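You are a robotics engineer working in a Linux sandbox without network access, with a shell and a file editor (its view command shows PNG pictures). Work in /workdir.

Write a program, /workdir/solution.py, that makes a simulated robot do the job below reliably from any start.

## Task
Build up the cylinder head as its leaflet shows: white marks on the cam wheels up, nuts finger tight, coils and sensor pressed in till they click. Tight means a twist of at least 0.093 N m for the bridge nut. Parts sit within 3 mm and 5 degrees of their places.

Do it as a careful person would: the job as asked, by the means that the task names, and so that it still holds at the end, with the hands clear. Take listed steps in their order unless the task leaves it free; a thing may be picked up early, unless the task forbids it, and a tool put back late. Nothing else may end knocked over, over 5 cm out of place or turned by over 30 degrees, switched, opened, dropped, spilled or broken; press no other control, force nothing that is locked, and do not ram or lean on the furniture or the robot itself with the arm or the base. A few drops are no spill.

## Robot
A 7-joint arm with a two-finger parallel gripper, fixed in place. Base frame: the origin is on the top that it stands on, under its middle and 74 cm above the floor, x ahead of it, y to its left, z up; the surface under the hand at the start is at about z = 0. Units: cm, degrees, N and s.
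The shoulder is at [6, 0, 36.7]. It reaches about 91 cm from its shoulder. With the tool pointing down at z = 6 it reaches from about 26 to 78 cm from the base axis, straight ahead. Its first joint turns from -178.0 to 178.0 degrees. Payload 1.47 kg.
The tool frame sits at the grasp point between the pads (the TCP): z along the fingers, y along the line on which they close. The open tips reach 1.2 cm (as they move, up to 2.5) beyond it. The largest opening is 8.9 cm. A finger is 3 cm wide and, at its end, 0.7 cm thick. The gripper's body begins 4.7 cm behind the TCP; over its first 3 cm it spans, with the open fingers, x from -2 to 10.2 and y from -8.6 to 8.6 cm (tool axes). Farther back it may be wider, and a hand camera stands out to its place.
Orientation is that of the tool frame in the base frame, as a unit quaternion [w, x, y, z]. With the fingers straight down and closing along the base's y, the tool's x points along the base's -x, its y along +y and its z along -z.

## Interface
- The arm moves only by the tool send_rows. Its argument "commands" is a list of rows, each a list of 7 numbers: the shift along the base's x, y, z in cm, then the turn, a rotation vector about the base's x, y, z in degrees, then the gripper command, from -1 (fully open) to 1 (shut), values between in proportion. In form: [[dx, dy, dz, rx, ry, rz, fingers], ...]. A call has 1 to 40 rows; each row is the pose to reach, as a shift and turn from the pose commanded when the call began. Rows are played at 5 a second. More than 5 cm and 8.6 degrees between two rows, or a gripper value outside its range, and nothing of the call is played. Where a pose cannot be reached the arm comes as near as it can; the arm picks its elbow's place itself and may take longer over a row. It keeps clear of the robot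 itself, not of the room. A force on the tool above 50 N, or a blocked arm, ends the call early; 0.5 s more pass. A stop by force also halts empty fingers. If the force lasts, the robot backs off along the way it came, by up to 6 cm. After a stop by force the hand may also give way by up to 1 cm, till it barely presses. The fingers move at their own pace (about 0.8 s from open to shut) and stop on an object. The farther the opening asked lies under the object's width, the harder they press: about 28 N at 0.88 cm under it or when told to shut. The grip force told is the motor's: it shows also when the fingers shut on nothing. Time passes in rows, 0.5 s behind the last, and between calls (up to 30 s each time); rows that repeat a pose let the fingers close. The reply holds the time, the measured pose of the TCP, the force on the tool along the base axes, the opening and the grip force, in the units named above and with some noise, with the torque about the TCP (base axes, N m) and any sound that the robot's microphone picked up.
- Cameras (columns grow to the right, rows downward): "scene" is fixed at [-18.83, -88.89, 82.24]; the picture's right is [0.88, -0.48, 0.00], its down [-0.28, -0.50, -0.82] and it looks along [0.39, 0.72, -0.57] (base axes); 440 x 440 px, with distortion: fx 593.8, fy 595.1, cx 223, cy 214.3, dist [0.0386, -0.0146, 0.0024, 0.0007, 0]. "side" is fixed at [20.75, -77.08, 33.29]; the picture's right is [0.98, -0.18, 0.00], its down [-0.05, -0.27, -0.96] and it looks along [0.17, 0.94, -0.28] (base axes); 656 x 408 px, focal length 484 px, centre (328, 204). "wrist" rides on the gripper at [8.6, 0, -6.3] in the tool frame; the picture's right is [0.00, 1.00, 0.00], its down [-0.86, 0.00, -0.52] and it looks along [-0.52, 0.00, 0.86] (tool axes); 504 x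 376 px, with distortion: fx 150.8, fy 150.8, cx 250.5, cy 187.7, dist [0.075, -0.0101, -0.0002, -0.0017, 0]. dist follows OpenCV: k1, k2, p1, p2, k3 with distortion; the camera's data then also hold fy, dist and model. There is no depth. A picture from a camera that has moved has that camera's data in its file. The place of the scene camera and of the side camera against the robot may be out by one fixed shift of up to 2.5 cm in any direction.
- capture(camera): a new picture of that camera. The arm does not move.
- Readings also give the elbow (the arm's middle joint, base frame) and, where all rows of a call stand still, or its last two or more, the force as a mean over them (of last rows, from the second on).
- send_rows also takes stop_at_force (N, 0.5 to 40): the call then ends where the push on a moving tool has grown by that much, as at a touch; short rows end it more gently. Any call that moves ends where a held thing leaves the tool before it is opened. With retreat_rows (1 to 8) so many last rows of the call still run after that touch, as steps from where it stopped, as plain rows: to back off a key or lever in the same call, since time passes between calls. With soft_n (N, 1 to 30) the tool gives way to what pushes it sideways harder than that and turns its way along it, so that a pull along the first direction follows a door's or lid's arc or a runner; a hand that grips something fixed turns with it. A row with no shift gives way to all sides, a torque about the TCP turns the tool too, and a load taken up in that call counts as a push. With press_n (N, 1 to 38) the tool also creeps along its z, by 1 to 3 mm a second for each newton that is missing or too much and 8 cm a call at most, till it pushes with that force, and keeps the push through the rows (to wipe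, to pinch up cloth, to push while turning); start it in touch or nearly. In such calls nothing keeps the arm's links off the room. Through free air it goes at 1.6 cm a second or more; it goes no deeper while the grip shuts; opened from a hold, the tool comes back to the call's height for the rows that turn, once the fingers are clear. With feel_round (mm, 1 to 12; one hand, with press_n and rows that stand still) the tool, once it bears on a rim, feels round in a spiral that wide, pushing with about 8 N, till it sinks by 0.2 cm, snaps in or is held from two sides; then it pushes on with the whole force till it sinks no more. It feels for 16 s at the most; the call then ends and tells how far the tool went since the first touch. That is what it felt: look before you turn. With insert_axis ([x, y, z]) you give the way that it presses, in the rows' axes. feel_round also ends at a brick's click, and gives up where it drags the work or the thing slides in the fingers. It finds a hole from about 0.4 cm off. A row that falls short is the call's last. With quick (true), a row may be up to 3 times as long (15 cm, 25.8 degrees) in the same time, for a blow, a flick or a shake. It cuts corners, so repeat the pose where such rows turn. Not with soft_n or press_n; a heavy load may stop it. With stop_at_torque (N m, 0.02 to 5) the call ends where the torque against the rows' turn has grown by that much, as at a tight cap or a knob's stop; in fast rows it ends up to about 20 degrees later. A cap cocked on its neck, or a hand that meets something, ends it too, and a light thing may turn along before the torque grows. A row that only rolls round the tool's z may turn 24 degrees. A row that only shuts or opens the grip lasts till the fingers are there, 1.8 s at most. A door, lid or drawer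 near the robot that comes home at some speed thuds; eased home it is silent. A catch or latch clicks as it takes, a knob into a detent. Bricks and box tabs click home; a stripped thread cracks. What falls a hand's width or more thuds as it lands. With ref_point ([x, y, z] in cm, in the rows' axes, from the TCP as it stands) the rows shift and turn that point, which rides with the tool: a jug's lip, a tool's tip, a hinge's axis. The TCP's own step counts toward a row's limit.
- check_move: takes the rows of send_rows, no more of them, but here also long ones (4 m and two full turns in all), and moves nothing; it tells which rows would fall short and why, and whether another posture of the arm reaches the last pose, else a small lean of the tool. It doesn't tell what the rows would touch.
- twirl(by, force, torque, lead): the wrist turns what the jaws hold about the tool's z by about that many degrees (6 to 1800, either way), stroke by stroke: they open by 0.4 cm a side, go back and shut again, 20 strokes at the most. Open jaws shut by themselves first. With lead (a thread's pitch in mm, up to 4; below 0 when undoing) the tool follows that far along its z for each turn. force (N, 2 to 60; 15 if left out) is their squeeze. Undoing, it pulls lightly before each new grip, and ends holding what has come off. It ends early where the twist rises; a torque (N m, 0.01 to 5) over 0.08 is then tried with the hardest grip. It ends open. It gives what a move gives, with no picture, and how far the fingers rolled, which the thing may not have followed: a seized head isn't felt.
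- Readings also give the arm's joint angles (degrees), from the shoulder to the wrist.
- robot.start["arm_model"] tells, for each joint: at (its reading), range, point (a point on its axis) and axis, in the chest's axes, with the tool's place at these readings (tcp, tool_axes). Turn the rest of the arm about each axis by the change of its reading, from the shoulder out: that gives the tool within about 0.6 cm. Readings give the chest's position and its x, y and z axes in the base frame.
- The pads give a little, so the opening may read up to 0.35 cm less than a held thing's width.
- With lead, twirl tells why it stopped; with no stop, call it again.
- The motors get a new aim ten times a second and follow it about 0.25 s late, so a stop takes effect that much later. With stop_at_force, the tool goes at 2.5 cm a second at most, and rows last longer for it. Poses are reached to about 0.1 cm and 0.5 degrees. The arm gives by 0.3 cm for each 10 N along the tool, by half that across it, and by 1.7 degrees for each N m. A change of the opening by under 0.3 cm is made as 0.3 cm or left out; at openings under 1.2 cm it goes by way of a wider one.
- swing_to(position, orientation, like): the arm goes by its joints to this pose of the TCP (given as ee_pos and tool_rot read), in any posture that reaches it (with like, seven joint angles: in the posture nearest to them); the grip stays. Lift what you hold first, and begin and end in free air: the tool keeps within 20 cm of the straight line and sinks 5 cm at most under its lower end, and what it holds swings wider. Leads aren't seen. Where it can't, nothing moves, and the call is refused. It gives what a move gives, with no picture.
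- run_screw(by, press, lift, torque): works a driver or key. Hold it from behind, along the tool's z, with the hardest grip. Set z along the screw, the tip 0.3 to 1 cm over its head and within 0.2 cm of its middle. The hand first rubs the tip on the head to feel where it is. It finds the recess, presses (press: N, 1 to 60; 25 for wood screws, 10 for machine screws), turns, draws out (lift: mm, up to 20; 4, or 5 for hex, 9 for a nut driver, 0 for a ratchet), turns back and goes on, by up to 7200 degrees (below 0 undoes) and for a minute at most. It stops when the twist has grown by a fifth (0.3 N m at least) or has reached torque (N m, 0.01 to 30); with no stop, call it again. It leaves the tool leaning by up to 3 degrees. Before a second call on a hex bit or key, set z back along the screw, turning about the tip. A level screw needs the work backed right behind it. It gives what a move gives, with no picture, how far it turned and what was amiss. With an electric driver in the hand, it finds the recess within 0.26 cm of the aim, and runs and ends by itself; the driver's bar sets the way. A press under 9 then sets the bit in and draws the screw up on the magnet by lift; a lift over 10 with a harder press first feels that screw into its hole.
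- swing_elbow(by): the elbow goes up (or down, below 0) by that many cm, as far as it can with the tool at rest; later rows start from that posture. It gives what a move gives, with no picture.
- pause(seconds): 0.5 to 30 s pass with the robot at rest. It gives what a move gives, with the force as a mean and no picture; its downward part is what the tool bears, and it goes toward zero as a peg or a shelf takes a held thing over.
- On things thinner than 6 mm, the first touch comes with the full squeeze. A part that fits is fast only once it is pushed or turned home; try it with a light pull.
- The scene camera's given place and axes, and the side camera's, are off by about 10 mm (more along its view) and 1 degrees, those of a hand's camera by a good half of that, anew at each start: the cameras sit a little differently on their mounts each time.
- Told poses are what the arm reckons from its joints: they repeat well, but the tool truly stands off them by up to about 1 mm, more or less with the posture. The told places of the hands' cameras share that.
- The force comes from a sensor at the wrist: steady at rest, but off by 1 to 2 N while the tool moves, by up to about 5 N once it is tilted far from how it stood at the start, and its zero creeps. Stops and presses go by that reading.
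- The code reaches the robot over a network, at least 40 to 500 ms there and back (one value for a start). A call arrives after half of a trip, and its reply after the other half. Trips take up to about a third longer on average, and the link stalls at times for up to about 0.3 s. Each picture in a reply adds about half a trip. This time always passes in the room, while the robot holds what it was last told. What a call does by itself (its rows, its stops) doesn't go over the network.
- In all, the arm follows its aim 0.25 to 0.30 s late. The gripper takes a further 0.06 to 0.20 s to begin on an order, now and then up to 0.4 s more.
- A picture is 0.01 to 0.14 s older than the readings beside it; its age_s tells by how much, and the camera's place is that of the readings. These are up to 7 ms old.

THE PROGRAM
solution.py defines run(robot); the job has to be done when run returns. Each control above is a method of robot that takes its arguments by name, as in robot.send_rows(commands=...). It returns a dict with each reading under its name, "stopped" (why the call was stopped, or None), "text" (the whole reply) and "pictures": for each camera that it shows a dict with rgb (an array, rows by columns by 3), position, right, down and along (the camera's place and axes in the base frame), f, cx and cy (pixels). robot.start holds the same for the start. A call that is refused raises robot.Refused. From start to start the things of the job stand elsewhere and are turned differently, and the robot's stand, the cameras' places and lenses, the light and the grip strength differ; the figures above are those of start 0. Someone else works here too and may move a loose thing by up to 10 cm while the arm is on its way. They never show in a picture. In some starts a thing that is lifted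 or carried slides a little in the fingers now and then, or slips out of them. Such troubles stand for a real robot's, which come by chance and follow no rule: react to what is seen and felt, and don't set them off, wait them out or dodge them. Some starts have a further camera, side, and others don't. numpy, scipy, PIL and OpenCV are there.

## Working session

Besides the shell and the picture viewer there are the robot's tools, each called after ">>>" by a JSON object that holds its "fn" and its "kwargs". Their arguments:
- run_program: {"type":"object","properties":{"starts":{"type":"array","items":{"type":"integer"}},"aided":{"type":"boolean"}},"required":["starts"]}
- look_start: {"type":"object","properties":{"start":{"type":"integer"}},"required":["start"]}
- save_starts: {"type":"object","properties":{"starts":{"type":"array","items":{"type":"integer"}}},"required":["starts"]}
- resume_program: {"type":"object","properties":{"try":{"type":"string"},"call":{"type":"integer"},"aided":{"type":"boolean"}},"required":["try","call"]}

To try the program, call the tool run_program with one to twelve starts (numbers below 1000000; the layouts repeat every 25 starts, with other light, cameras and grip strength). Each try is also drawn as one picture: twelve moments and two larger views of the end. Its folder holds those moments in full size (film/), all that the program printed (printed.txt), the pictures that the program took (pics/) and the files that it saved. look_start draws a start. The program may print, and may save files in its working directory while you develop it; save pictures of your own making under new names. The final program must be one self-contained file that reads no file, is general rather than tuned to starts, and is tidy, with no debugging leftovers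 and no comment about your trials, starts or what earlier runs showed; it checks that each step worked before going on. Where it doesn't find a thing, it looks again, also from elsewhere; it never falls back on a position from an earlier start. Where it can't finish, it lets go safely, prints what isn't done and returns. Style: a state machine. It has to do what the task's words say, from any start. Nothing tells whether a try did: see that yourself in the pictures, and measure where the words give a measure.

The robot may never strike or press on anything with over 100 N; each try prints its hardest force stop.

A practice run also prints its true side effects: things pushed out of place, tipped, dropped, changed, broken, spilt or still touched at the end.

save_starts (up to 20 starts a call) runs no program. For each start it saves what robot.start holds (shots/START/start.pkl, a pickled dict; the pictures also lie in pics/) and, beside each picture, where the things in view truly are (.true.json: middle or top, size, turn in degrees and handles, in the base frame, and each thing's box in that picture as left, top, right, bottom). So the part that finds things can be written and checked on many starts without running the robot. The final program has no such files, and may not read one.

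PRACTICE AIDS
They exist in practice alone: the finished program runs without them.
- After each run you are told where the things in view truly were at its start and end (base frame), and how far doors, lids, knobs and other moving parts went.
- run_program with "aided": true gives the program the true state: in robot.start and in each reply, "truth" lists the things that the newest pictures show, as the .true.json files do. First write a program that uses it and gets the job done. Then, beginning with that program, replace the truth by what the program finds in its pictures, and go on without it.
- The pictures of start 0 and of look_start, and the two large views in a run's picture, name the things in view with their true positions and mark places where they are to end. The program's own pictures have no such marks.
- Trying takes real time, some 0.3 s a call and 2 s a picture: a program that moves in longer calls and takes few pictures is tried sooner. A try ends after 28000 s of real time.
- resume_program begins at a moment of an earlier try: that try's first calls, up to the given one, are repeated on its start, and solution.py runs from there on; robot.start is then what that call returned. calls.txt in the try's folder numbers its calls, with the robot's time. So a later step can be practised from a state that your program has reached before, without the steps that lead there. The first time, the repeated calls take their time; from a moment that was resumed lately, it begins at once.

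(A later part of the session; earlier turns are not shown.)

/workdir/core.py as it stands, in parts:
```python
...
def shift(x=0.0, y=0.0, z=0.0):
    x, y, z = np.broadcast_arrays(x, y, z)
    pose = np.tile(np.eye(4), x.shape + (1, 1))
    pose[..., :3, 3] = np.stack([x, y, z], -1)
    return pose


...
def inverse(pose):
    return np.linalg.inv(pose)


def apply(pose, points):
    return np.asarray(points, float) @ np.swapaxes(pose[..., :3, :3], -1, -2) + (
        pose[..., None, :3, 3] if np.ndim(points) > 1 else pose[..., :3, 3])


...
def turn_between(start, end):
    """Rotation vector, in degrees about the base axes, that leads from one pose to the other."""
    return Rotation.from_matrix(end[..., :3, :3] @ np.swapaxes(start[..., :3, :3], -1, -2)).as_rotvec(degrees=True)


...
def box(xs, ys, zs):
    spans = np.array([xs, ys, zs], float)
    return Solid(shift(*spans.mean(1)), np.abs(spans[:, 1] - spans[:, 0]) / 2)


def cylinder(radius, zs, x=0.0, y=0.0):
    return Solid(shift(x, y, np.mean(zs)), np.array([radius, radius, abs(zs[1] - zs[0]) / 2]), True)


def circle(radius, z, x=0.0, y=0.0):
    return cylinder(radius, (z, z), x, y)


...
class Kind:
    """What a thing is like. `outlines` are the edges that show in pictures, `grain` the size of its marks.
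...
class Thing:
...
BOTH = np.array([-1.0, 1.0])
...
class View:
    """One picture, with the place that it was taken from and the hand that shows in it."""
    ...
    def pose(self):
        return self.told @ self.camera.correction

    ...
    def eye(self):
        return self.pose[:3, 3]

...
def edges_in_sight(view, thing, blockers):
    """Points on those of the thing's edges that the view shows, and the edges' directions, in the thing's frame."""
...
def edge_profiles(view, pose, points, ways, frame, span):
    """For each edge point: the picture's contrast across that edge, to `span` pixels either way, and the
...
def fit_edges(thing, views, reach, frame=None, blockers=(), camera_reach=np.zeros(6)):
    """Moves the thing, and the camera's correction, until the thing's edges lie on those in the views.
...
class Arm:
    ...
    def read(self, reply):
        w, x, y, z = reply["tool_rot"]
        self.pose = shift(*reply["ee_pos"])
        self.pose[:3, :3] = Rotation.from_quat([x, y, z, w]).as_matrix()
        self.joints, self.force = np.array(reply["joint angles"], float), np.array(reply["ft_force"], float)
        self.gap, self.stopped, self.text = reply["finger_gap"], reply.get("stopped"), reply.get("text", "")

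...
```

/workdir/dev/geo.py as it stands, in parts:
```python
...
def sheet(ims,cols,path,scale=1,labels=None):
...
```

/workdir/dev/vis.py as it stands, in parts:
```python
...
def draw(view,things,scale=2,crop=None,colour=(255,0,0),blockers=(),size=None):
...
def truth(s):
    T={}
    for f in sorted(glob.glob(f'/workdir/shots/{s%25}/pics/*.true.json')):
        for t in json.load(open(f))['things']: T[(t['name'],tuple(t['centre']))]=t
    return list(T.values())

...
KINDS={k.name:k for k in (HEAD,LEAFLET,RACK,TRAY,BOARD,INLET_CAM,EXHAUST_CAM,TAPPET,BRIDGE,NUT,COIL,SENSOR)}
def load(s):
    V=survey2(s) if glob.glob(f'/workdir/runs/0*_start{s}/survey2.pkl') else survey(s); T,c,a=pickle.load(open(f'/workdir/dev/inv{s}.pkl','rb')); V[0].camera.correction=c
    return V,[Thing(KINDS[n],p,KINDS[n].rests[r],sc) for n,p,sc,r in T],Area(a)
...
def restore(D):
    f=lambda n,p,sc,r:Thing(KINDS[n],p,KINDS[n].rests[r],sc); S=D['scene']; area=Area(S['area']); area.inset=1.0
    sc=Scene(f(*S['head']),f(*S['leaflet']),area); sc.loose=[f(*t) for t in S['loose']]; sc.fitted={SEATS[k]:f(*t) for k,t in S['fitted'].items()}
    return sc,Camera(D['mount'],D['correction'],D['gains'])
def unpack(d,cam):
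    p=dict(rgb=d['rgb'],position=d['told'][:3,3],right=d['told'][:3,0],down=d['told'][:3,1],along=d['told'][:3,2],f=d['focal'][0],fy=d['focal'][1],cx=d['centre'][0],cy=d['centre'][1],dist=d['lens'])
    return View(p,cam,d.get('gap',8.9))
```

View /workdir/v/h1.png

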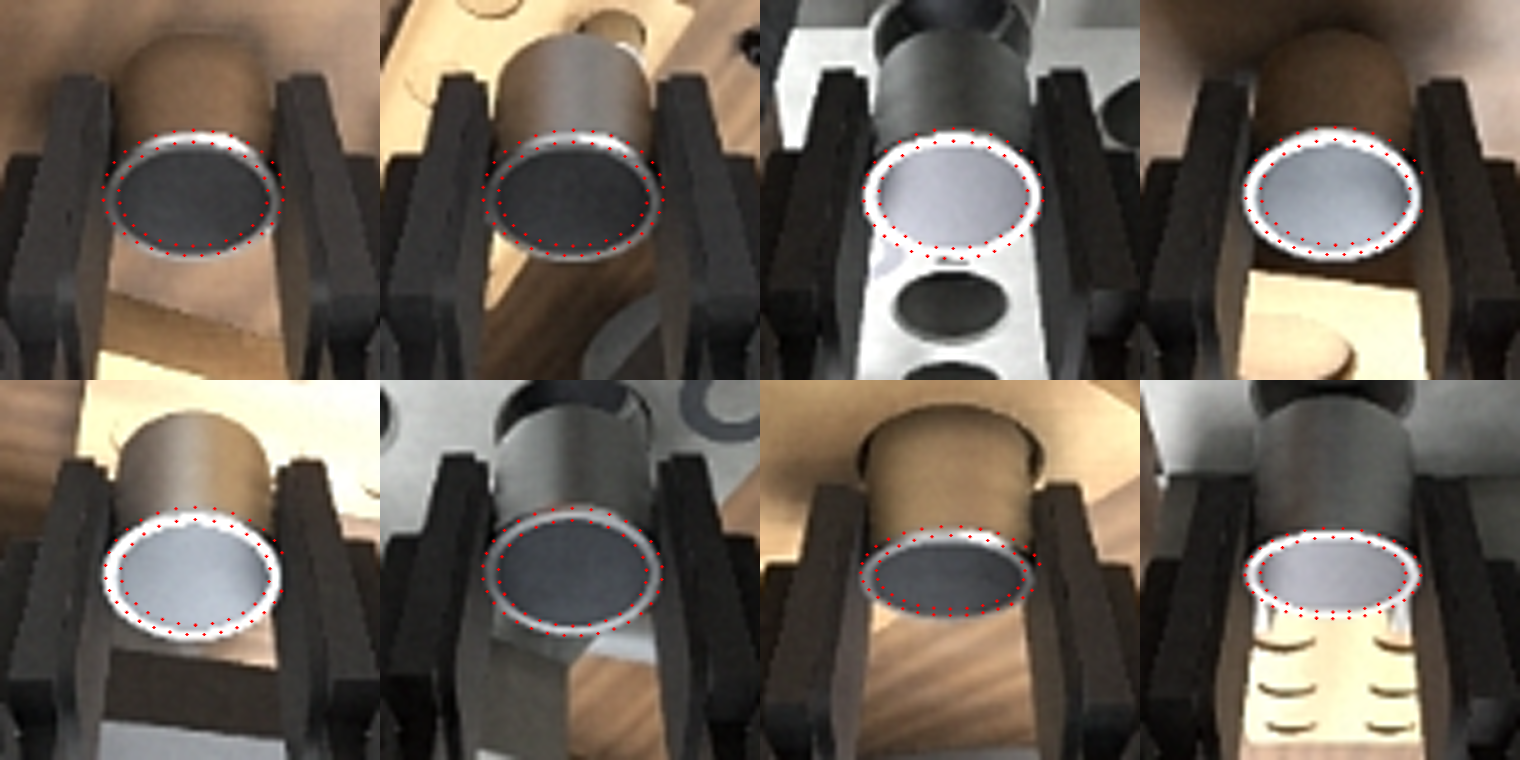

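```bash
cd /workdir && ls runs/016_start0/pics | wc -l; ls runs/016_start0/pics | sed -n '1,12p;60,70p'; cat runs/016_start0/pics/$(ls runs/016_start0/pics | grep json | sed -n 30p); echo; sed -n 88,130p runs/016_start0/calls.txt | awk '{printf "%s:%s ",$1,$4}'; grep -v "^[A-Z_]* #" runs/016_start0/printed.txt | cut -c1-200 | sed -n 91,175p
```

```text
428
000_scene.json
000_scene.png
000_side.json
000_side.png
000_wrist.json
000_wrist.png
006_wrist.json
006_wrist.png
010_wrist.json
010_wrist.png
013_wrist.json
013_wrist.png
1013_wrist.png
1016_wrist.json
1016_wrist.png
101_wrist.json
101_wrist.png
1020_wrist.json
1020_wrist.png
1024_wrist.json
1024_wrist.png
1030_wrist.json
1030_wrist.png
{"position": [44.19, -26.96, 28.32], "right": [-0.0006, 1.0, -0.0007], "down": [0.857, 0.0008, 0.5153], "along": [0.5153, -0.0002, -0.857], "f": 150.8, "cx": 250.5, "cy": 187.7, "fy": 150.8, "dist": [0.075, -0.0101, -0.0002, -0.0017, 0], "model": "radial", "age_s": 0.095}
88:capture 89:send_rows 90:swing_to 91:swing_to 92:swing_to 93:check_move 94:pause 95:capture 96:send_rows 97:send_rows 98:pause 99:capture 100:send_rows 101:pause 102:send_rows 103:send_rows 104:pause 105:capture 106:send_rows 107:send_rows 108:send_rows 109:pause 110:capture 111:swing_to 112:swing_to 113:check_move 114:send_rows 115:send_rows 116:pause 117:capture 118:send_rows 119:pause 120:send_rows 121:pause 122:send_rows 123:pause 124:send_rows 125:send_rows 126:send_rows 127:send_rows 128:pause 129:capture 130:send_rows   check 0.97 [0.01 -0.03 0.00]
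  plan 8 inlet camshaft [30.6 57.1 4.09]  1.11 w 3.70 lean 2 0
  confirm 0.71 0.80 [30.6 57.0 3.87] [-0.03 -0.10 -0.22]
  confirm 0.65 0.80 [30.6 57.0 4.04] [0.04 -0.01 0.17]
  shut 3.81 3.70 [0.02 0.00 -0.11] [0.30 -0.60 0.60]
  hand ref 0.60 [-0.02 -0.00 -0.00] 0.62 [-0.03 -0.01 -0.02] [-0.03 -0.07 0.08]
  hand now 0.58 [-0.03 -0.00 0.00] 0.61 [-0.03 -0.02 -0.03] [0.07 -0.07 0.08]
  hand now 0.64 [0.00 0.00 -0.00] 0.64 [0.00 -0.00 -0.01] [-0.05 0.03 0.08]
  head 0.59 [0.08 -0.11] -0.09
  lowered True 0.23 [0.40 -0.10 -7.00] 3.81
  check 0.69 [-0.01 -0.08 0.01]
  plan 9 exhaust camshaft [39.7 58.6 4.08]  0.90 w 3.70 lean 2 0
  confirm 0.70 0.80 [39.6 58.5 3.89] [-0.06 -0.11 -0.20]
  confirm 0.60 0.79 [39.6 58.6 4.16] [0.03 0.11 0.28]
  shut 3.83 3.70 [0.01 -0.02 -0.02] [0.60 -0.10 0.20]
  hand ref 0.55 [-0.08 -0.03 -0.00] 0.61 [-0.17 -0.03 0.11] [0.73 -0.39 -0.28]
  hand now 0.56 [-0.08 -0.02 -0.00] 0.62 [-0.17 -0.04 0.11] [0.87 -0.53 -0.19]
  hand now 0.61 [0.00 0.00 -0.00] 0.64 [0.01 -0.01 -0.01] [0.04 0.07 0.07]
  head 0.57 [-0.02 -0.10] 0.02
  lowered True 0.14 [0.50 0.00 -4.10] 3.83
  check 0.71 [0.00 -0.10 -0.00]
  plan 10 bridge [15.46 38.2 1.05]  0.73 w 2.00 lean 0 0
  confirm 0.88 1.00 [15.45 38.2 1.05] [-0.01 -0.03 0.00]
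  confirm 0.86 1.00 [15.47 38.2 1.05] [0.02 -0.02 0.00]
  shut 2.00 2.00 [0.03 -0.05 0.01] [1.10 -0.20 1.20]
  hand ref 0.64 [-0.02 0.06 0.00] 0.87 [0.04 0.06 -0.20] [-0.26 0.72 -0.08]
  hand now 0.63 [-0.09 0.06 0.00] 0.81 [0.03 0.05 -0.18] [0.04 0.60 -0.13]
  hand now 0.81 [0.01 0.01 0.00] 0.83 [0.02 0.00 -0.02] [0.24 0.19 0.04]
  head 0.58 [-0.07 -0.15] 0.05
  lowered True 1.98 [1.70 1.40 -2.00] 2.00
  pressed {} 0.24 [0.05 0.01] [0.20 -0.30 2.50] None
  check 0.78 [0.00 -0.18 0.16]
  plan 11 bridge [16.11 50.4 1.05]  1.43 w 2.00 lean 0 0
  confirm 0.86 1.00 [16.10 50.4 1.05] [-0.01 -0.03 0.00]
  confirm 0.81 1.00 [16.11 50.4 1.05] [0.01 -0.03 0.00]
  shut 2.00 2.00 [0.01 0.03 0.06] [0.80 -0.30 0.00]
  hand ref 0.62 [-0.01 -0.02 -0.00] 0.85 [0.05 -0.02 -0.18] [0.06 0.55 -0.18]
  hand now 0.63 [-0.07 -0.02 0.00] 0.82 [0.03 -0.03 -0.18] [-0.09 0.58 -0.26]
  hand now 0.81 [0.01 0.01 0.00] 0.81 [0.02 0.01 -0.02] [-0.26 0.06 0.03]
  head 0.70 [-0.05 0.08] -0.02
  lowered True 2.75 [0.90 -0.10 -0.90] 2.00
  pressed {} 1.18 [0.05 -0.06] [2.50 2.30 -0.20] None
  pressed {'feel_round': 5} 0.05 [-0.00 0.07] [5.20 -6.70 3.90] None
  check 0.69 [0.01 0.08 0.19]
  plan 12 nut [44.3 19.43 0.45]  1.15 w 1.40 lean 0 0
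  confirm 0.89 1.00 [44.3 19.55 0.45] [0.02 0.12 -0.00]
  confirm 0.78 0.90 [44.3 19.57 0.45] [0.02 0.02 -0.00]
  shut 1.27 1.40 [0.07 0.08 0.01] [0.70 -0.20 -0.10]
  hand ref 0.55 [-0.23 -0.01 -0.00] 0.57 [-0.12 -0.00 -0.13] [0.47 4.27 -0.01]
  hand now 0.60 [0.02 -0.02 0.00] 0.68 [-0.10 -0.01 -0.20] [0.24 1.23 0.00]
  hand now 0.71 [0.00 0.00 -0.00] 0.65 [0.36 -0.04 -0.18] [0.13 8.30 -0.03]
  head 0.51 [0.04 -0.09] -0.10
  lowered True 0.43 [0.90 0.00 -0.20] 1.27
  pressed {} 0.40 [0.02 0.09] [-0.60 -2.30 9.50] None
  pressed {'feel_round': 5} 0.17 [0.21 0.46] [-6.20 -2.50 10.60] None
  twirl [-0.16 -0.10 -0.08] [41.7 0.70 19.70 147.9 2.90 40.5 154.1] 2.05 mean force: [0.81, 0.22, -0.59] torque: [-0.01, 0.12, 0.0] finger_gap: 2.05 grip_force: 0.1 joint angles: [41.7, 0.7, 19.7, 147
  twirl [-0.22 -0.23 -0.19] [34.7 0.60 26.8 148.4 2.60 40.0 154.8] 2.16 mean force: [0.63, 0.37, -0.37] torque: [-0.01, 0.08, 0.02] finger_gap: 2.16 grip_force: 0.0 joint angles: [34.7, 0.6, 26.8, 148
  twirl [-0.12 -0.15 -0.46] [31.4 1.40 29.5 148.1 3.30 39.7 20.4] 2.13 mean force: [0.8, 0.23, -0.26] torque: [0.01, 0.12, 0.01] finger_gap: 2.13 grip_force: 0.1 joint angles: [31.4, 1.4, 29.5, 148.1,
  check 0.82 [0.07 0.02 0.34]
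  plan 13 nut [51.7 -6.02 0.45]  1.30 w 1.40 lean 0 0
  confirm 0.71 1.00 [51.7 -6.13 0.45] [-0.01 -0.11 0.00]
  confirm 0.70 1.00 [51.7 -6.13 0.45] [-0.03 0.00 0.00]
  shut 1.49 1.40 [0.02 0.05 0.08] [0.60 -0.30 -0.10]
  hand ref 0.64 [-0.19 -0.03 0.00] 0.71 [0.06 -0.02 -0.31] [-0.08 2.13 -0.00]
  hand now 0.74 [-0.21 -0.03 0.00] 0.73 [-0.09 -0.04 -0.11] [0.06 -1.57 -0.00]
  hand now 0.75 [-0.02 -0.00 0.00] 0.73 [-0.01 -0.00 0.00] [0.19 -0.57 -0.00]
  head 0.70 [-0.11 0.12] -0.01
  lowered True 0.13 [0.50 0.50 0.10] 1.43
  twirl [0.08 -0.03 -0.28] [9.00 -11.50 13.40 163.5 0.40 26.3 51.9] 2.24 mean force: [0.43, 0.36, -0.3] torque: [0.0, 0.04, -0.01] finger_gap: 2.24 grip_force: 0.1 joint angles: [9.0, -11.5, 13.4, 163
  twirl [-0.03 0.06 -0.51] [5.60 -11.10 17.40 163.6 1.00 25.8 52.6] 2.13 mean force: [0.44, 0.3, -0.19] torque: [0.05, 0.05, 0.0] finger_gap: 2.13 grip_force: 0.1 joint angles: [5.6, -11.1, 17.4, 163.
  twirl [-0.03 0.06 -0.85] [3.80 -10.50 19.40 163.7 0.80 25.0 53.3] 2.13 mean force: [0.41, 0.15, -0.31] torque: [0.07, 0.07, -0.01] finger_gap: 2.13 grip_force: 0.1 joint angles: [3.8, -10.5, 19.4, 1
  twirl [-0.03 0.07 -0.88] [0.80 -10.60 22.8 163.6 1.90 25.0 74.0] 2.13 mean force: [0.38, 0.36, -0.31] torque: [0.01, 0.06, -0.01] finger_gap: 2.13 grip_force: 0.0 joint angles: [0.8, -10.6, 22.8, 16
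  check 0.76 [0.01 0.06 0.12]
  plan 14 nut [50.5 -16.64 0.45]  1.84 w 1.40 lean 0 0
  confirm 0.66 1.00 [50.6 -16.56 0.45] [0.02 0.08 0.00]
pick: the coil is not where it was
  scene 5 tap:0.83 coi:0.81 cam:0.66 inl:1.00 exh:1.00 sen:0.76 coi:0.52 bri:1.00 tap:1.00 nut:0.88
  plan 14 nut [50.6 -16.56 0.45]  1.85 w 1.40 lean 0 0
  confirm 0.63 1.00 [50.6 -16.60 0.45] [-0.00 -0.04 0.00]
pick: the coil is not where it was
  scene 5 tap:0.83 coi:0.81 cam:0.66 inl:1.00 exh:1.00 sen:0.76 coi:0.52 bri:1.00 tap:1.00 nut:0.88
  plan 14 nut [50.6 -16.60 0.45]  2.35 w 1.40 lean 0 0
  confirm 0.76 1.00 [50.5 -16.62 0.45] [-0.03 -0.03 0.00]
pick: the coil board is not where it was
  scene 3 tap:0.83 coi:0.87 cam:0.66 inl:1.00 exh:1.00 sen:0.76 coi:0.66 bri:1.00 tap:1.00 nut:0.88
```

```bash
cd /workdir && cat dev/m2.py | head -60; grep -n "capture" runs/016_start0/calls.txt | awk -F: '{printf "%s ",$1}' | cut -c1-700; ls runs/016_start0/state*.pkl | tr '\n' ' ' | sed 's#runs/016_start0/##g'
```

```text
from vis import *
cam=Camera(CAMERA_MOUNT); cam.correction=np.load('dev/corr0.npy')
P=[View(pk(f'runs/004_start0/part{k}'),cam,8.9) for k in range(11)]
Hd=[View(pk(f'runs/004_start0/head{k}'),cam,8.9) for k in range(15) if k!=13]
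both=(-1,1)
def escore(T,V,bl=()):
    c=np.concatenate([edge_profiles(v,T,shift(),bl,.5)[0] for v in V]); c=c[:,1]
    return np.mean(c*c/(c*c+.12**2)) if len(c) else 0
def dims(make,par,pose,V,reach,rounds=3,width=.3,bl=(),name=''):
    par=dict(par); T=Thing(Kind('x',make(**par)),pose)
    for r in range(rounds):
        q=fit_edges(T,V,np.array(reach)/(1+r),blockers=bl)
        for k in par:
            vals=par[k]+np.linspace(-width,width,9)/(1+r)
            sc=[escore(Thing(Kind('x',make(**{**par,k:v})),T.pose),V,bl) for v in vals]
            par[k]=vals[int(np.argmax(sc))]
        T.kind=Kind('x',make(**par))
    q=fit_edges(T,V,np.array(reach)/3,blockers=bl)
    print(name,'q',round(q,2),{k:round(float(v),2) for k,v in par.items()},T.pose[:3,3],'x',T.pose[:3,0],'z',T.pose[:3,2])
    return T
def S(s,step=.4): return Shape(s,s,step)
def rod(r,ss): return cylinder(r,ss).at(turn(Y,90.))
if __name__=='__main__':
    out=[]
    def rack(L,w,W,h,m,mh): return S([box((s*L-w,s*L+w),(-W,W),(0,h)) for s in both]+[box((-L,L),(-m,m),(0,mh))],.8)
    c=(np.array([30.6,57.1])+[39.6,58.6])/2+2.1*np.array([np.cos(np.radians(-81)),np.sin(np.radians(-81))])
    def camshape(w0,w1,R,c0,c1,cw,cr,l0,l1,l2,l3,lw,lr,t0,t1,tr,sr):
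        return S([rod(R,(w0,w1)),rod(cr,(c0-cw,c0+cw)),rod(cr,(c1-cw,c1+cw)),rod(tr,(c0,c1))]+[rod(lr,(l-lw,l+lw)) for l in (l0,l1,l2,l3)]+[rod(tr,(t0,t1)),rod(sr,(w1,t0))])
    cp=dict(w0=-12,w1=-11.2,R=3.1,c0=-8.9,c1=-6.1,cw=.2,cr=1.6,l0=-4,l1=-.3,l2=4.4,l3=8.2,lw=.62,lr=1.5,t0=10.6,t1=12.8,tr=1.2,sr=1.)
    A=dims(camshape,cp,shift(30.6,57.1,4)@turn(Z,-81.),P[:4],[.1,.1,.2,0,0,1],name='cam',rounds=2)
    B=Thing(A.kind,shift(39.6,58.6,4)@turn(Z,-81.)); print(fit_edges(B,P[:4],[.3,.3,.3,1,1,1]),B.pose[:3,3])
    bl=placed(A.kind.shape.solids,A.pose)+placed(A.kind.shape.solids,B.pose)
    R=dims(rack,dict(L=9.6,w=.9,W=7,h=3.5,m=1.5,mh=1),shift(*c,0)@turn(Z,-81.),P[:4]+[P[5]],[.5,.5,0,0,0,2],width=.8,rounds=4,bl=bl,name='rack')
    out+=[draw(P[k],[R],crop=15,size=500,blockers=bl) for k in (0,1,2)]+[draw(P[0],[A,B],crop=5,size=500)]
    def bridge(L,e,w,h,hr,he): return Shape([box((-L+e*.7,L-e*.7),(-w,w),(0,h))]+[cylinder(e,(0,he),s*L) for s in both],[box((-L+e*.7,L-e*.7),(-w,w),(0,h))]+[cylinder(e,(0,he),s*L) for s in both]+[circle(hr,he,s*L) for s in both],.3)
    Br=dims(bridge,dict(L=6.6,e=1,w=1,h=2.1,hr=.45,he=2.1),shift(16.1,50.4,0)@turn(Z,43.),[P[k] for k in (0,1,3,4,5)],[.3,.3,0,0,0,2],name='bridge',width=.2)
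    out+=[draw(P[5],[Br],crop=5,size=500)]
    def sensor(a,b,c,r0,r1,r2,o0,o1): return S([cylinder(r0,(0,a)),cylinder(r1,(a,b)),cylinder(r2,(b,c)),cylinder(r0+.06,(o0,o1))],.25)
    Se=dims(sensor,dict(a=2.4,b=4.4,c=5.6,r0=.8,r1=1.3,r2=.8,o0=1.5,o1=1.9),shift(43.25,-26.55,1.3)@turn(Z,88.5)@turn(Y,90.)@shift(0,0,-3.4),P[6:10],[.3,.3,.1,2,2,4],name='sensor',width=.2)
    out+=[draw(P[k],[Se],crop=8,size=500) for k in (6,7)]
    def coil(a,b,c,d,r0,r1,r2,r3,o0,o1): return S([cylinder(r0,(0,a)),cylinder(r1,(a,b)),cylinder(r2,(b,c)),cylinder(r3,(c,d)),cylinder(r2+.04,(o0,o1))],.3)
    K=dims(coil,dict(a=2.2,b=9.4,c=12.4,d=13.7,r0=1,r1=1,r2=1.5,r3=.85,o0=9.9,o1=10.6),shift(40.8,7.3,1.3)@turn(Z,23.)@turn(Y,86.6)@shift(0,0,-6.85),[P[9]]+Hd,[.4,.4,.2,2,2,4],name='coil',width=.4,bl=[box((20.2,35.8),(9.4,30.6),(0,9))])
    out+=[draw(P[9],[K],crop=8,size=500)]
    def slab(L,W,h): return S([box((-L,L),(-W,W),(0,h))],.8)
    Bl=dims(slab,dict(L=10.5,W=3.4,h=3.7),shift(42.5,-13,0)@turn(Z,90.),P[6:11],[1,1,0,0,0,4],name='block',width=.5,rounds=4)
    Tr=dims(slab,dict(L=12,W=5.8,h=1.5),shift(26,-16,0)@turn(Z,80.),P[6:11],[2,2,0,0,0,10],name='tray',width=.5,rounds=4)
    out+=[draw(P[9],[Bl],crop=8,size=500),draw(P[10],[Tr],crop=8,size=500)]
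    sheet(out,4,'v/a.png')
5 8 11 14 17 20 23 29 32 35 38 41 44 47 50 54 57 61 65 68 73 76 79 82 85 88 95 99 105 110 117 129 134 138 148 153 159 172 178 182 192 197 204 216 222 226 236 241 248 261 267 271 281 286 293 306 311 315 325 330 336 350 356 360 370 375 382 396 401 405 415 420 426 440 446 450 460 465 472 484 489 493 503 508 515 527 532 536 546 551 557 570 574 578 588 593 600 614 619 623 633 638 644 661 665 669 679 684 690 702 707 711 714 717 721 724 730 734 737 740 744 747 753 757 760 764 801 805 808 811 815 818 824 828 831 834 838 841 847 851 854 858 895 899 909 914 921 937 942 946 949 952 956 959 965 969 972 975 979 982 988 992 995 999 1036 1040 1043 1047 1084 1088 1091 1094 1098 1101 1107 1111 1114 1117 1121
state1031.pkl state1036.pkl state1079.pkl state1084.pkl state1101.pkl state1107.pkl state1124.pkl state1130.pkl state1173.pkl state1178.pkl state1195.pkl state1201.pkl state1218.pkl state1224.pkl state1241.pkl state1247.pkl state129.pkl state1290.pkl state1295.pkl state1338.pkl state172.pkl state216.pkl state261.pkl state306.pkl state350.pkl state396.pkl state440.pkl state484.pkl state527.pkl state570.pkl state614.pkl state661.pkl state702.pkl state707.pkl state724.pkl state730.pkl state747.pkl state753.pkl state796.pkl state801.pkl state818.pkl state824.pkl state841.pkl state847.pkl state88.pkl state890.pkl state937.pkl state942.pkl state959.pkl state965.pkl state982.pkl state988.pkl 
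```

```bash
cd /workdir && export OMP_NUM_THREADS=1 && cat > dev/h1.py <<'EOF'
from vis import *
ims=[]
for n in (546,557,600,633,644,679,690,909,921):
    D=pickle.load(open(f'/workdir/runs/016_start0/hand{n}.pkl','rb')); sc,cam=restore(D); v=unpack(D['view'],cam)
    t=Thing(KINDS[D['kind']],v.tool@inverse(D['grip']))
    ims.append(draw(v,[t],crop=12,size=440))
sheet(ims,3,'/workdir/v/h1.png')
EOF
cd dev && python3 h1.py
```

```text
(no output)
```

View /workdir/v/h1.png

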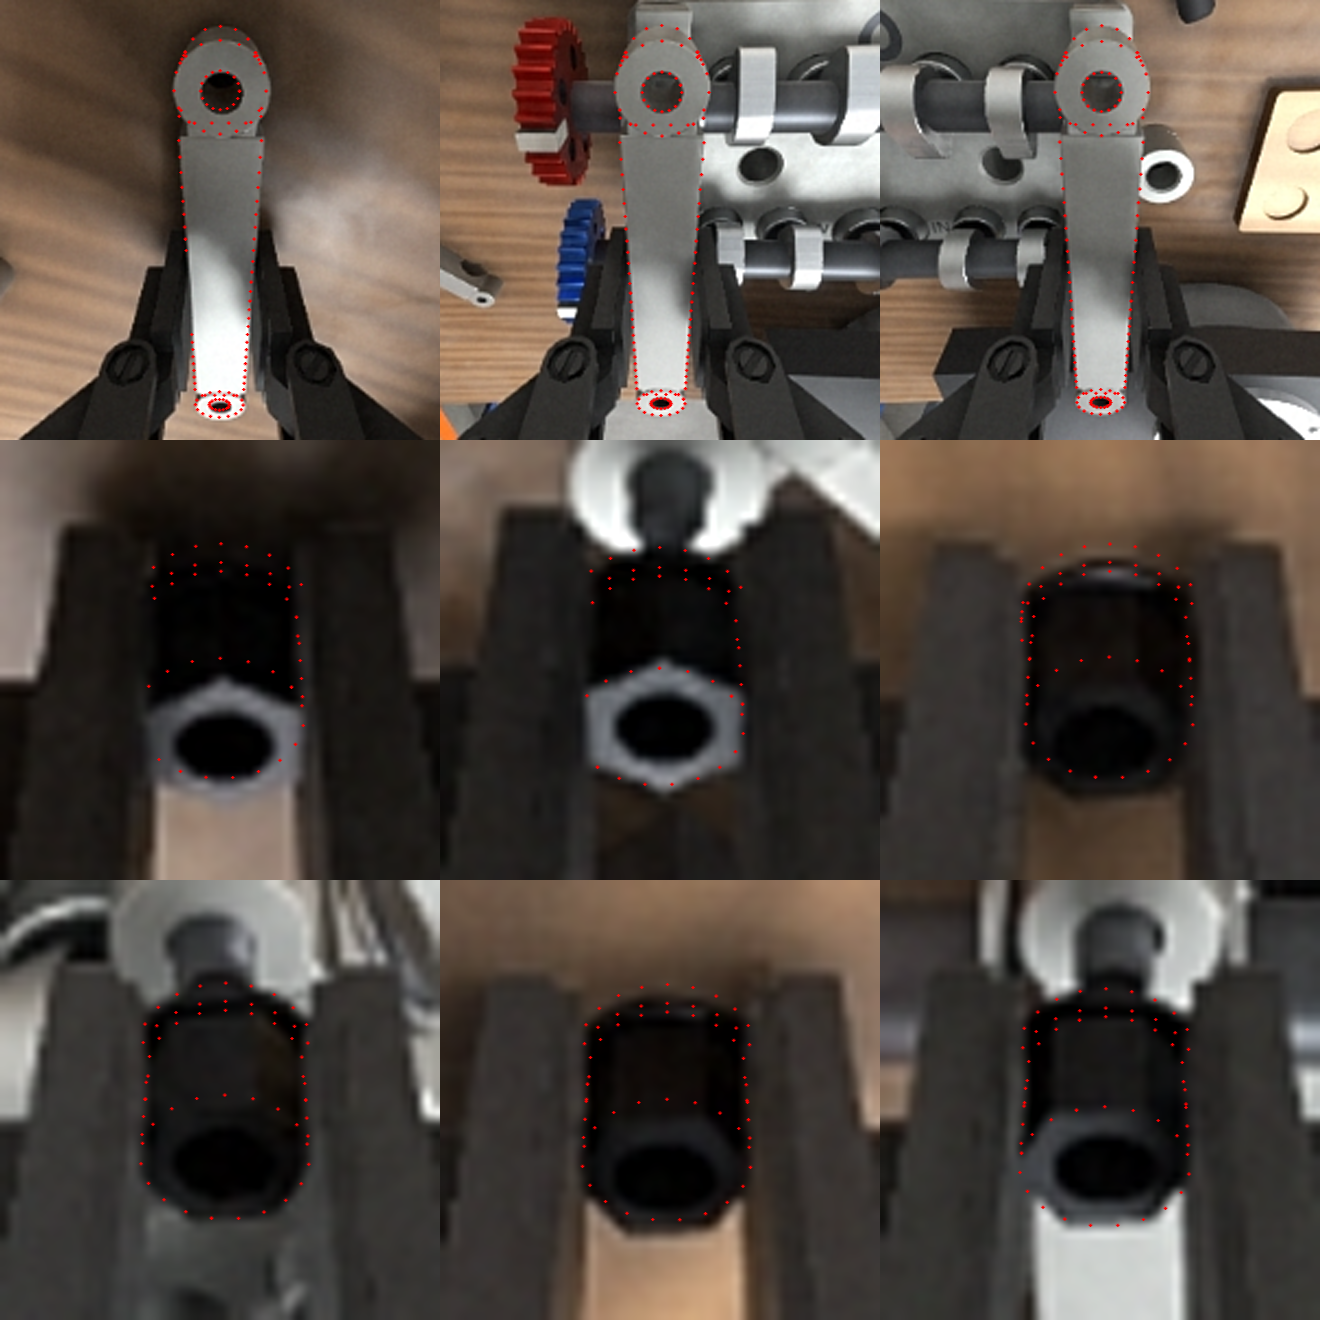

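```bash
cd /workdir && export OMP_NUM_THREADS=1 && cat >> dev/vis.py <<'EOF'
def pic(run,n,cam,gap=8.9):
    from PIL import Image
    f=f'/workdir/runs/{run}/pics/{n+1:03d}_wrist'; f=f if glob.glob(f+'.json') else f'/workdir/runs/{run}/pics/{n:03d}_wrist'
    p=json.load(open(f+'.json')); p['rgb']=np.array(Image.open(f+'.png').convert('RGB')); return View(p,cam,gap)
EOF
ls runs/016_start0/pics | grep wrist.png | sed 's/_wrist.png//' | sort -n | head -45 | tr '\n' ' '; python3 - <<'EOF'
import pickle,json
D=pickle.load(open('/workdir/runs/016_start0/hand105.pkl','rb')); print(D['view']['told'][:3,3])
import glob
for f in sorted(glob.glob('/workdir/runs/016_start0/pics/1[0-4]?_wrist.json')): print(f[-14:],json.load(open(f))['position'])
EOF
```

```text
000 006 010 013 017 020 024 027 035 039 043 046 050 054 057 061 067 071 076 081 084 090 094 097 101 104 108 117 122 128 134 142 155 161 166 177 182 189 203 210 214 225 230 238 251 [ 31.63 -38.93   9.98]
101_wrist.json [1.77, 71.42, 28.29]
104_wrist.json [-16.51, 52.12, 28.28]
108_wrist.json [14.67, 53.92, 28.26]
117_wrist.json [31.73, -38.87, 26.12]
122_wrist.json [31.54, -38.92, 13.02]
128_wrist.json [31.63, -38.93, 9.98]
134_wrist.json [31.66, -38.97, 27.5]
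142_wrist.json [23.87, 34.68, 17.96]
```

```bash
cd /workdir && export OMP_NUM_THREADS=1 && python3 - <<'EOF'
s=open('/workdir/dev/vis.py').read()
i=s.index('def pic(run')
s=s[:i]+'''def captures(run): return [int(l.split()[0]) for l in open(f'/workdir/runs/{run}/calls.txt') if l.split()[-1]=='capture']
def pic(run,n,cam,gap=8.9):
    from PIL import Image
    fs=sorted(glob.glob(f'/workdir/runs/{run}/pics/*_wrist.json'),key=lambda f:int(f.split('/')[-1].split('_')[0]))[1:]
    f=fs[captures(run).index(n)][:-5]
    p=json.load(open(f+'.json')); p['rgb']=np.array(Image.open(f+'.png').convert('RGB')); return View(p,cam,gap)
'''
open('/workdir/dev/vis.py','w').write(s)
EOF
cat > dev/h2.py <<'EOF'
from vis import *
run='016_start0'; C=captures(run)
for n in (105,148,192,236,281,325,370,415,546,588,633,679,909):
    D=pickle.load(open(f'/workdir/runs/{run}/hand{n}.pkl','rb')); sc,cam=restore(D); v=unpack(D['view'],cam); k=C.index(n)
    kind=KINDS[D['kind']]; P=v.tool@inverse(D['grip']); V=[pic(run,C[k-2],cam,D['width']+1.8),pic(run,C[k-1],cam,D['width']+1.8),v]
    out=[]
    for w in V:
        t=Thing(kind,P); e=fit_edges(t,[w],[.4,.4,0,0,0,0]); out.append(((t.middle-apply(P,kind.middle))@v.tool[:3,:3])[:2])
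    t=Thing(kind,P); e=fit_edges(t,V,[.4,.4,.5,0,0,0])
    print(n,kind.name,*out,'free z',(t.middle-apply(P,kind.middle))@v.tool[:3,:3],round(e,2),'tool x',v.tool[:3,0])
EOF
cd dev && python3 h2.py
```

```text
105 tappet [-0.06 -0.02] [-0.04  0.03] [-0.21 -0.01] free z [ 0.03  0.01 -0.15] 0.81 tool x [ 0.43 -0.9  -0.  ]
148 tappet [ 0.06 -0.04] [-0.01 -0.05] [-0.05  0.07] free z [ 0.1  -0.02 -0.12] 0.87 tool x [-0.44  0.9  -0.01]
192 tappet [-0.02 -0.08] [-0.05 -0.04] [-0.18 -0.06] free z [ 0.07 -0.05 -0.18] 0.85 tool x [ 0.48 -0.88 -0.  ]
236 tappet [-0.02 -0.  ] [-0.02 -0.01] [-0.28  0.08] free z [ 0.04 -0.01 -0.19] 0.8 tool x [-0.44 -0.86 -0.26]
281 tappet [-0.01 -0.04] [-0.05  0.01] [-0.18 -0.03] free z [ 0.07 -0.01 -0.18] 0.8 tool x [ 0.11 -0.99 -0.  ]
325 tappet [ 0.01 -0.09] [-0.09 -0.04] [-0.12 -0.05] free z [ 0.03 -0.05 -0.13] 0.78 tool x [0.98 0.18 0.  ]
370 tappet [-0.01 -0.04] [-0.06  0.  ] [-0.15 -0.04] free z [ 0.03 -0.02 -0.15] 0.76 tool x [ 0.6  -0.76 -0.26]
415 tappet [-0.02 -0.01] [-0.04 -0.01] [-0.2   0.02] free z [ 0.07  0.02 -0.19] 0.84 tool x [ 0.03 -1.    0.  ]
546 bridge [-0.05 -0.06] [-0.03 -0.03] [-0.02  0.06] free z [-0.01 -0.01 -0.09] 0.77 tool x [ 0.92  0.4  -0.  ]
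588 bridge [ 0.   -0.06] [-0.01 -0.02] [-0.01 -0.02] free z [ 0.02 -0.03 -0.11] 0.83 tool x [ 0.73  0.68 -0.  ]
633 nut [-0.06 -0.04] [-0.24  0.03] [-0.23 -0.01] free z [ 0.02 -0.02 -0.31] 0.76 tool x [0.16 0.99 0.  ]
679 nut [-0.04 -0.04] [-0.13  0.01] [-0.2  -0.03] free z [ 0.09 -0.02 -0.33] 0.72 tool x [-0.21 -0.98 -0.  ]
909 nut [0.01 0.02] [-0.08 -0.  ] [-0.15 -0.01] free z [ 0.11 -0.01 -0.27] 0.78 tool x [ 0.55 -0.83  0.  ]
```

```bash
cd /workdir && export OMP_NUM_THREADS=1 && cat > dev/h3.py <<'EOF'
from vis import *
run='016_start0'; C=captures(run)
def sets(ns):
    S=[]
    for n in ns:
        D=pickle.load(open(f'/workdir/runs/{run}/hand{n}.pkl','rb')); sc,cam=restore(D); v=unpack(D['view'],cam); k=C.index(n)
        kind=KINDS[D['kind']]; P=v.tool@inverse(D['grip']); V=[pic(run,C[k-2],cam,D['width']+1.8),pic(run,C[k-1],cam,D['width']+1.8),v]
        S.append([P,V])
    return S
def escore(t,V):
    out=[]
    for v in V:
        e=edges_in_sight(v,t,[])
        if len(e[0]): c=edge_profiles(v,t.pose,*e,shift(),.5)[0][:,1]; out.append(np.mean(c*c/(c*c+.15**2)))
    return np.mean(out)
def dims(make,par,S,rounds=4,width=.2,name=''):
    par=dict(par)
    for r in range(rounds):
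        K=make(**par)
        for s in S:
            t=Thing(K,s[0]); fit_edges(t,s[1],np.array([.25,.25,0,0,0,0 if K.is_round else .5])/(1+r)); s[0]=t.pose
        for k in par:
            vals=par[k]+np.linspace(-width,width,9)/(1+r)
            sc=[np.mean([escore(Thing(make(**{**par,k:v}),P),V) for P,V in S]) for v in vals]
            par[k]=vals[int(np.argmax(sc))]
        print(name,round(max(sc),3),{k:round(float(v),2) for k,v in par.items()})
    K=make(**par)
    for P,V in S:
        out=[]
        for w in V:
            t=Thing(K,P); e=fit_edges(t,[w],[.3,.3,0,0,0,0]); out.append(((t.pose[:3,3]-P[:3,3])@V[2].tool[:3,:3])[:2])
        print('  ',*out)
    return [draw(V[k],[Thing(K,P)],crop=8,size=300) for P,V in S[:3] for k in (1,2)]
def tappet(r0,z0,r1,z1,r2,z2): return Kind('t',[cylinder(min(r0,r2)-.03,(z2+.02,z0-.02))],[circle(r0,z0),circle(r1,z1),circle(r2,z2)],[],.5)
def nut(r0,z0,r1,z1,r2,z2): return Kind('n',[cylinder(.6,(0.3,z0-.05))],[circle(r0,z0),circle(r1,z1),circle(r2,z2)],[],.4)
def bridge(L,w,h,e,he,hr,hz,z0): return Kind('b',[box((-L,L),(-w,w),(0,h))]+[cylinder(e,(0,he),s*6.63) for s in BOTH],[box((-L,L),(-w,w),(z0,h))]+[cylinder(e,(z0,he),s*6.63) for s in BOTH]+[circle(hr,max(hz,he),s*6.63) for s in BOTH],[],.8)
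if __name__=='__main__':
    ims=dims(tappet,dict(r0=1.4,z0=2.6,r1=1.2,z1=2.7,r2=1.4,z2=.1),sets((105,148,192,236,281,325,415)),name='tappet')
    ims+=dims(nut,dict(r0=.7,z0=1.5,r1=.42,z1=1.5,r2=.8,z2=.1),sets((633,679,909)),name='nut')
    ims+=dims(bridge,dict(L=5.6,w=.98,h=2.25,e=1,he=2.1,hr=.42,hz=2.1,z0=0),sets((546,588)),name='bridge')
    sheet(ims,6,'/workdir/v/h1.png')
EOF
cd dev && python3 h3.py; python3 -c "
import numpy as np; from vis import *
c=np.load('corr0b.npy'); print(c[:3,3],turn_between(np.eye(4),c))
print([ (t['name'],t['centre'],t['size']) for t in truth(0) if t['name'] in ('nut','bridge nut','tappet','bridge','bearing bridge')][:30:3]); print({t['name']:t['size'] for t in truth(0)})"
```

```text
tappet 0.574 {'r0': 1.4, 'z0': 2.55, 'r1': 1.15, 'z1': 2.7, 'r2': 1.4, 'z2': 0.2}
tappet 0.579 {'r0': 1.4, 'z0': 2.58, 'r1': 1.15, 'z1': 2.7, 'r2': 1.4, 'z2': 0.2}
tappet 0.58 {'r0': 1.4, 'z0': 2.58, 'r1': 1.15, 'z1': 2.7, 'r2': 1.4, 'z2': 0.2}
tappet 0.581 {'r0': 1.41, 'z0': 2.62, 'r1': 1.15, 'z1': 2.7, 'r2': 1.4, 'z2': 0.21}
   [ 0.01 -0.02] [0.01 0.02] [-0.01 -0.01]
   [ 0.03 -0.  ] [-0.   -0.02] [-0.01  0.11]
   [ 0.03 -0.03] [0.01 0.02] [-0.04  0.  ]
   [0.02 0.01] [ 0.04 -0.  ] [-0.18  0.08]
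   [ 0.04 -0.02] [-0.01  0.02] [-0.03  0.  ]
   [ 0.09 -0.05] [-0.    0.01] [ 0.03 -0.  ]
   [ 0.05 -0.01] [-0.  0.] [-0.02  0.02]
nut 0.709 {'r0': 0.65, 'z0': 1.45, 'r1': 0.37, 'z1': 1.5, 'r2': 0.8, 'z2': 0.1}
nut 0.721 {'r0': 0.67, 'z0': 1.45, 'r1': 0.4, 'z1': 1.48, 'r2': 0.8, 'z2': 0.1}
nut 0.721 {'r0': 0.67, 'z0': 1.45, 'r1': 0.4, 'z1': 1.48, 'r2': 0.8, 'z2': 0.08}
nut 0.721 {'r0': 0.67, 'z0': 1.45, 'r1': 0.4, 'z1': 1.48, 'r2': 0.8, 'z2': 0.08}
   [ 0.02 -0.05] [-0.01 -0.01] [0.   0.03]
   [-0.01 -0.01] [0.01 0.01] [-0.01 -0.  ]
   [-0.01 -0.05] [-0.  0.] [0. 0.]
bridge 0.716 {'L': 5.75, 'w': 0.98, 'h': 2.4, 'e': 1.05, 'he': 2.15, 'hr': 0.42, 'hz': 2.2, 'z0': 0.2}
bridge 0.731 {'L': 5.85, 'w': 0.95, 'h': 2.4, 'e': 1.05, 'he': 2.17, 'hr': 0.42, 'hz': 2.2, 'z0': 0.2}
bridge 0.741 {'L': 5.92, 'w': 0.97, 'h': 2.37, 'e': 1.05, 'he': 2.16, 'hr': 0.44, 'hz': 2.2, 'z0': 0.18}
bridge 0.745 {'L': 5.97, 'w': 0.97, 'h': 2.33, 'e': 1.05, 'he': 2.16, 'hr': 0.42, 'hz': 2.19, 'z0': 0.13}
   [-0.03 -0.06] [-0.   -0.03] [0.   0.05]
   [ 0.01 -0.03] [-0.01  0.01] [-0.  0.]
[-0.04 -0.06 -0.3 ] [-0.87 -0.09 -0.16]
[('bearing bridge', [16.1, 50.4, 1.1], [2.0, 15.2, 2.1]), ('bridge nut', [50.5, -16.6, 0.7], [1.6, 1.6, 1.3])]
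{'cylinder head': [25.4, 19.2, 12.5], 'bucket tappet': [2.8, 2.8, 2.6], 'inlet camshaft': [25.6, 6.3, 6.3], 'exhaust camshaft': [25.6, 6.3, 6.3], 'bearing bridge': [2.0, 15.2, 2.1], 'bridge nut': [1.6, 1.6, 1.3]}
```

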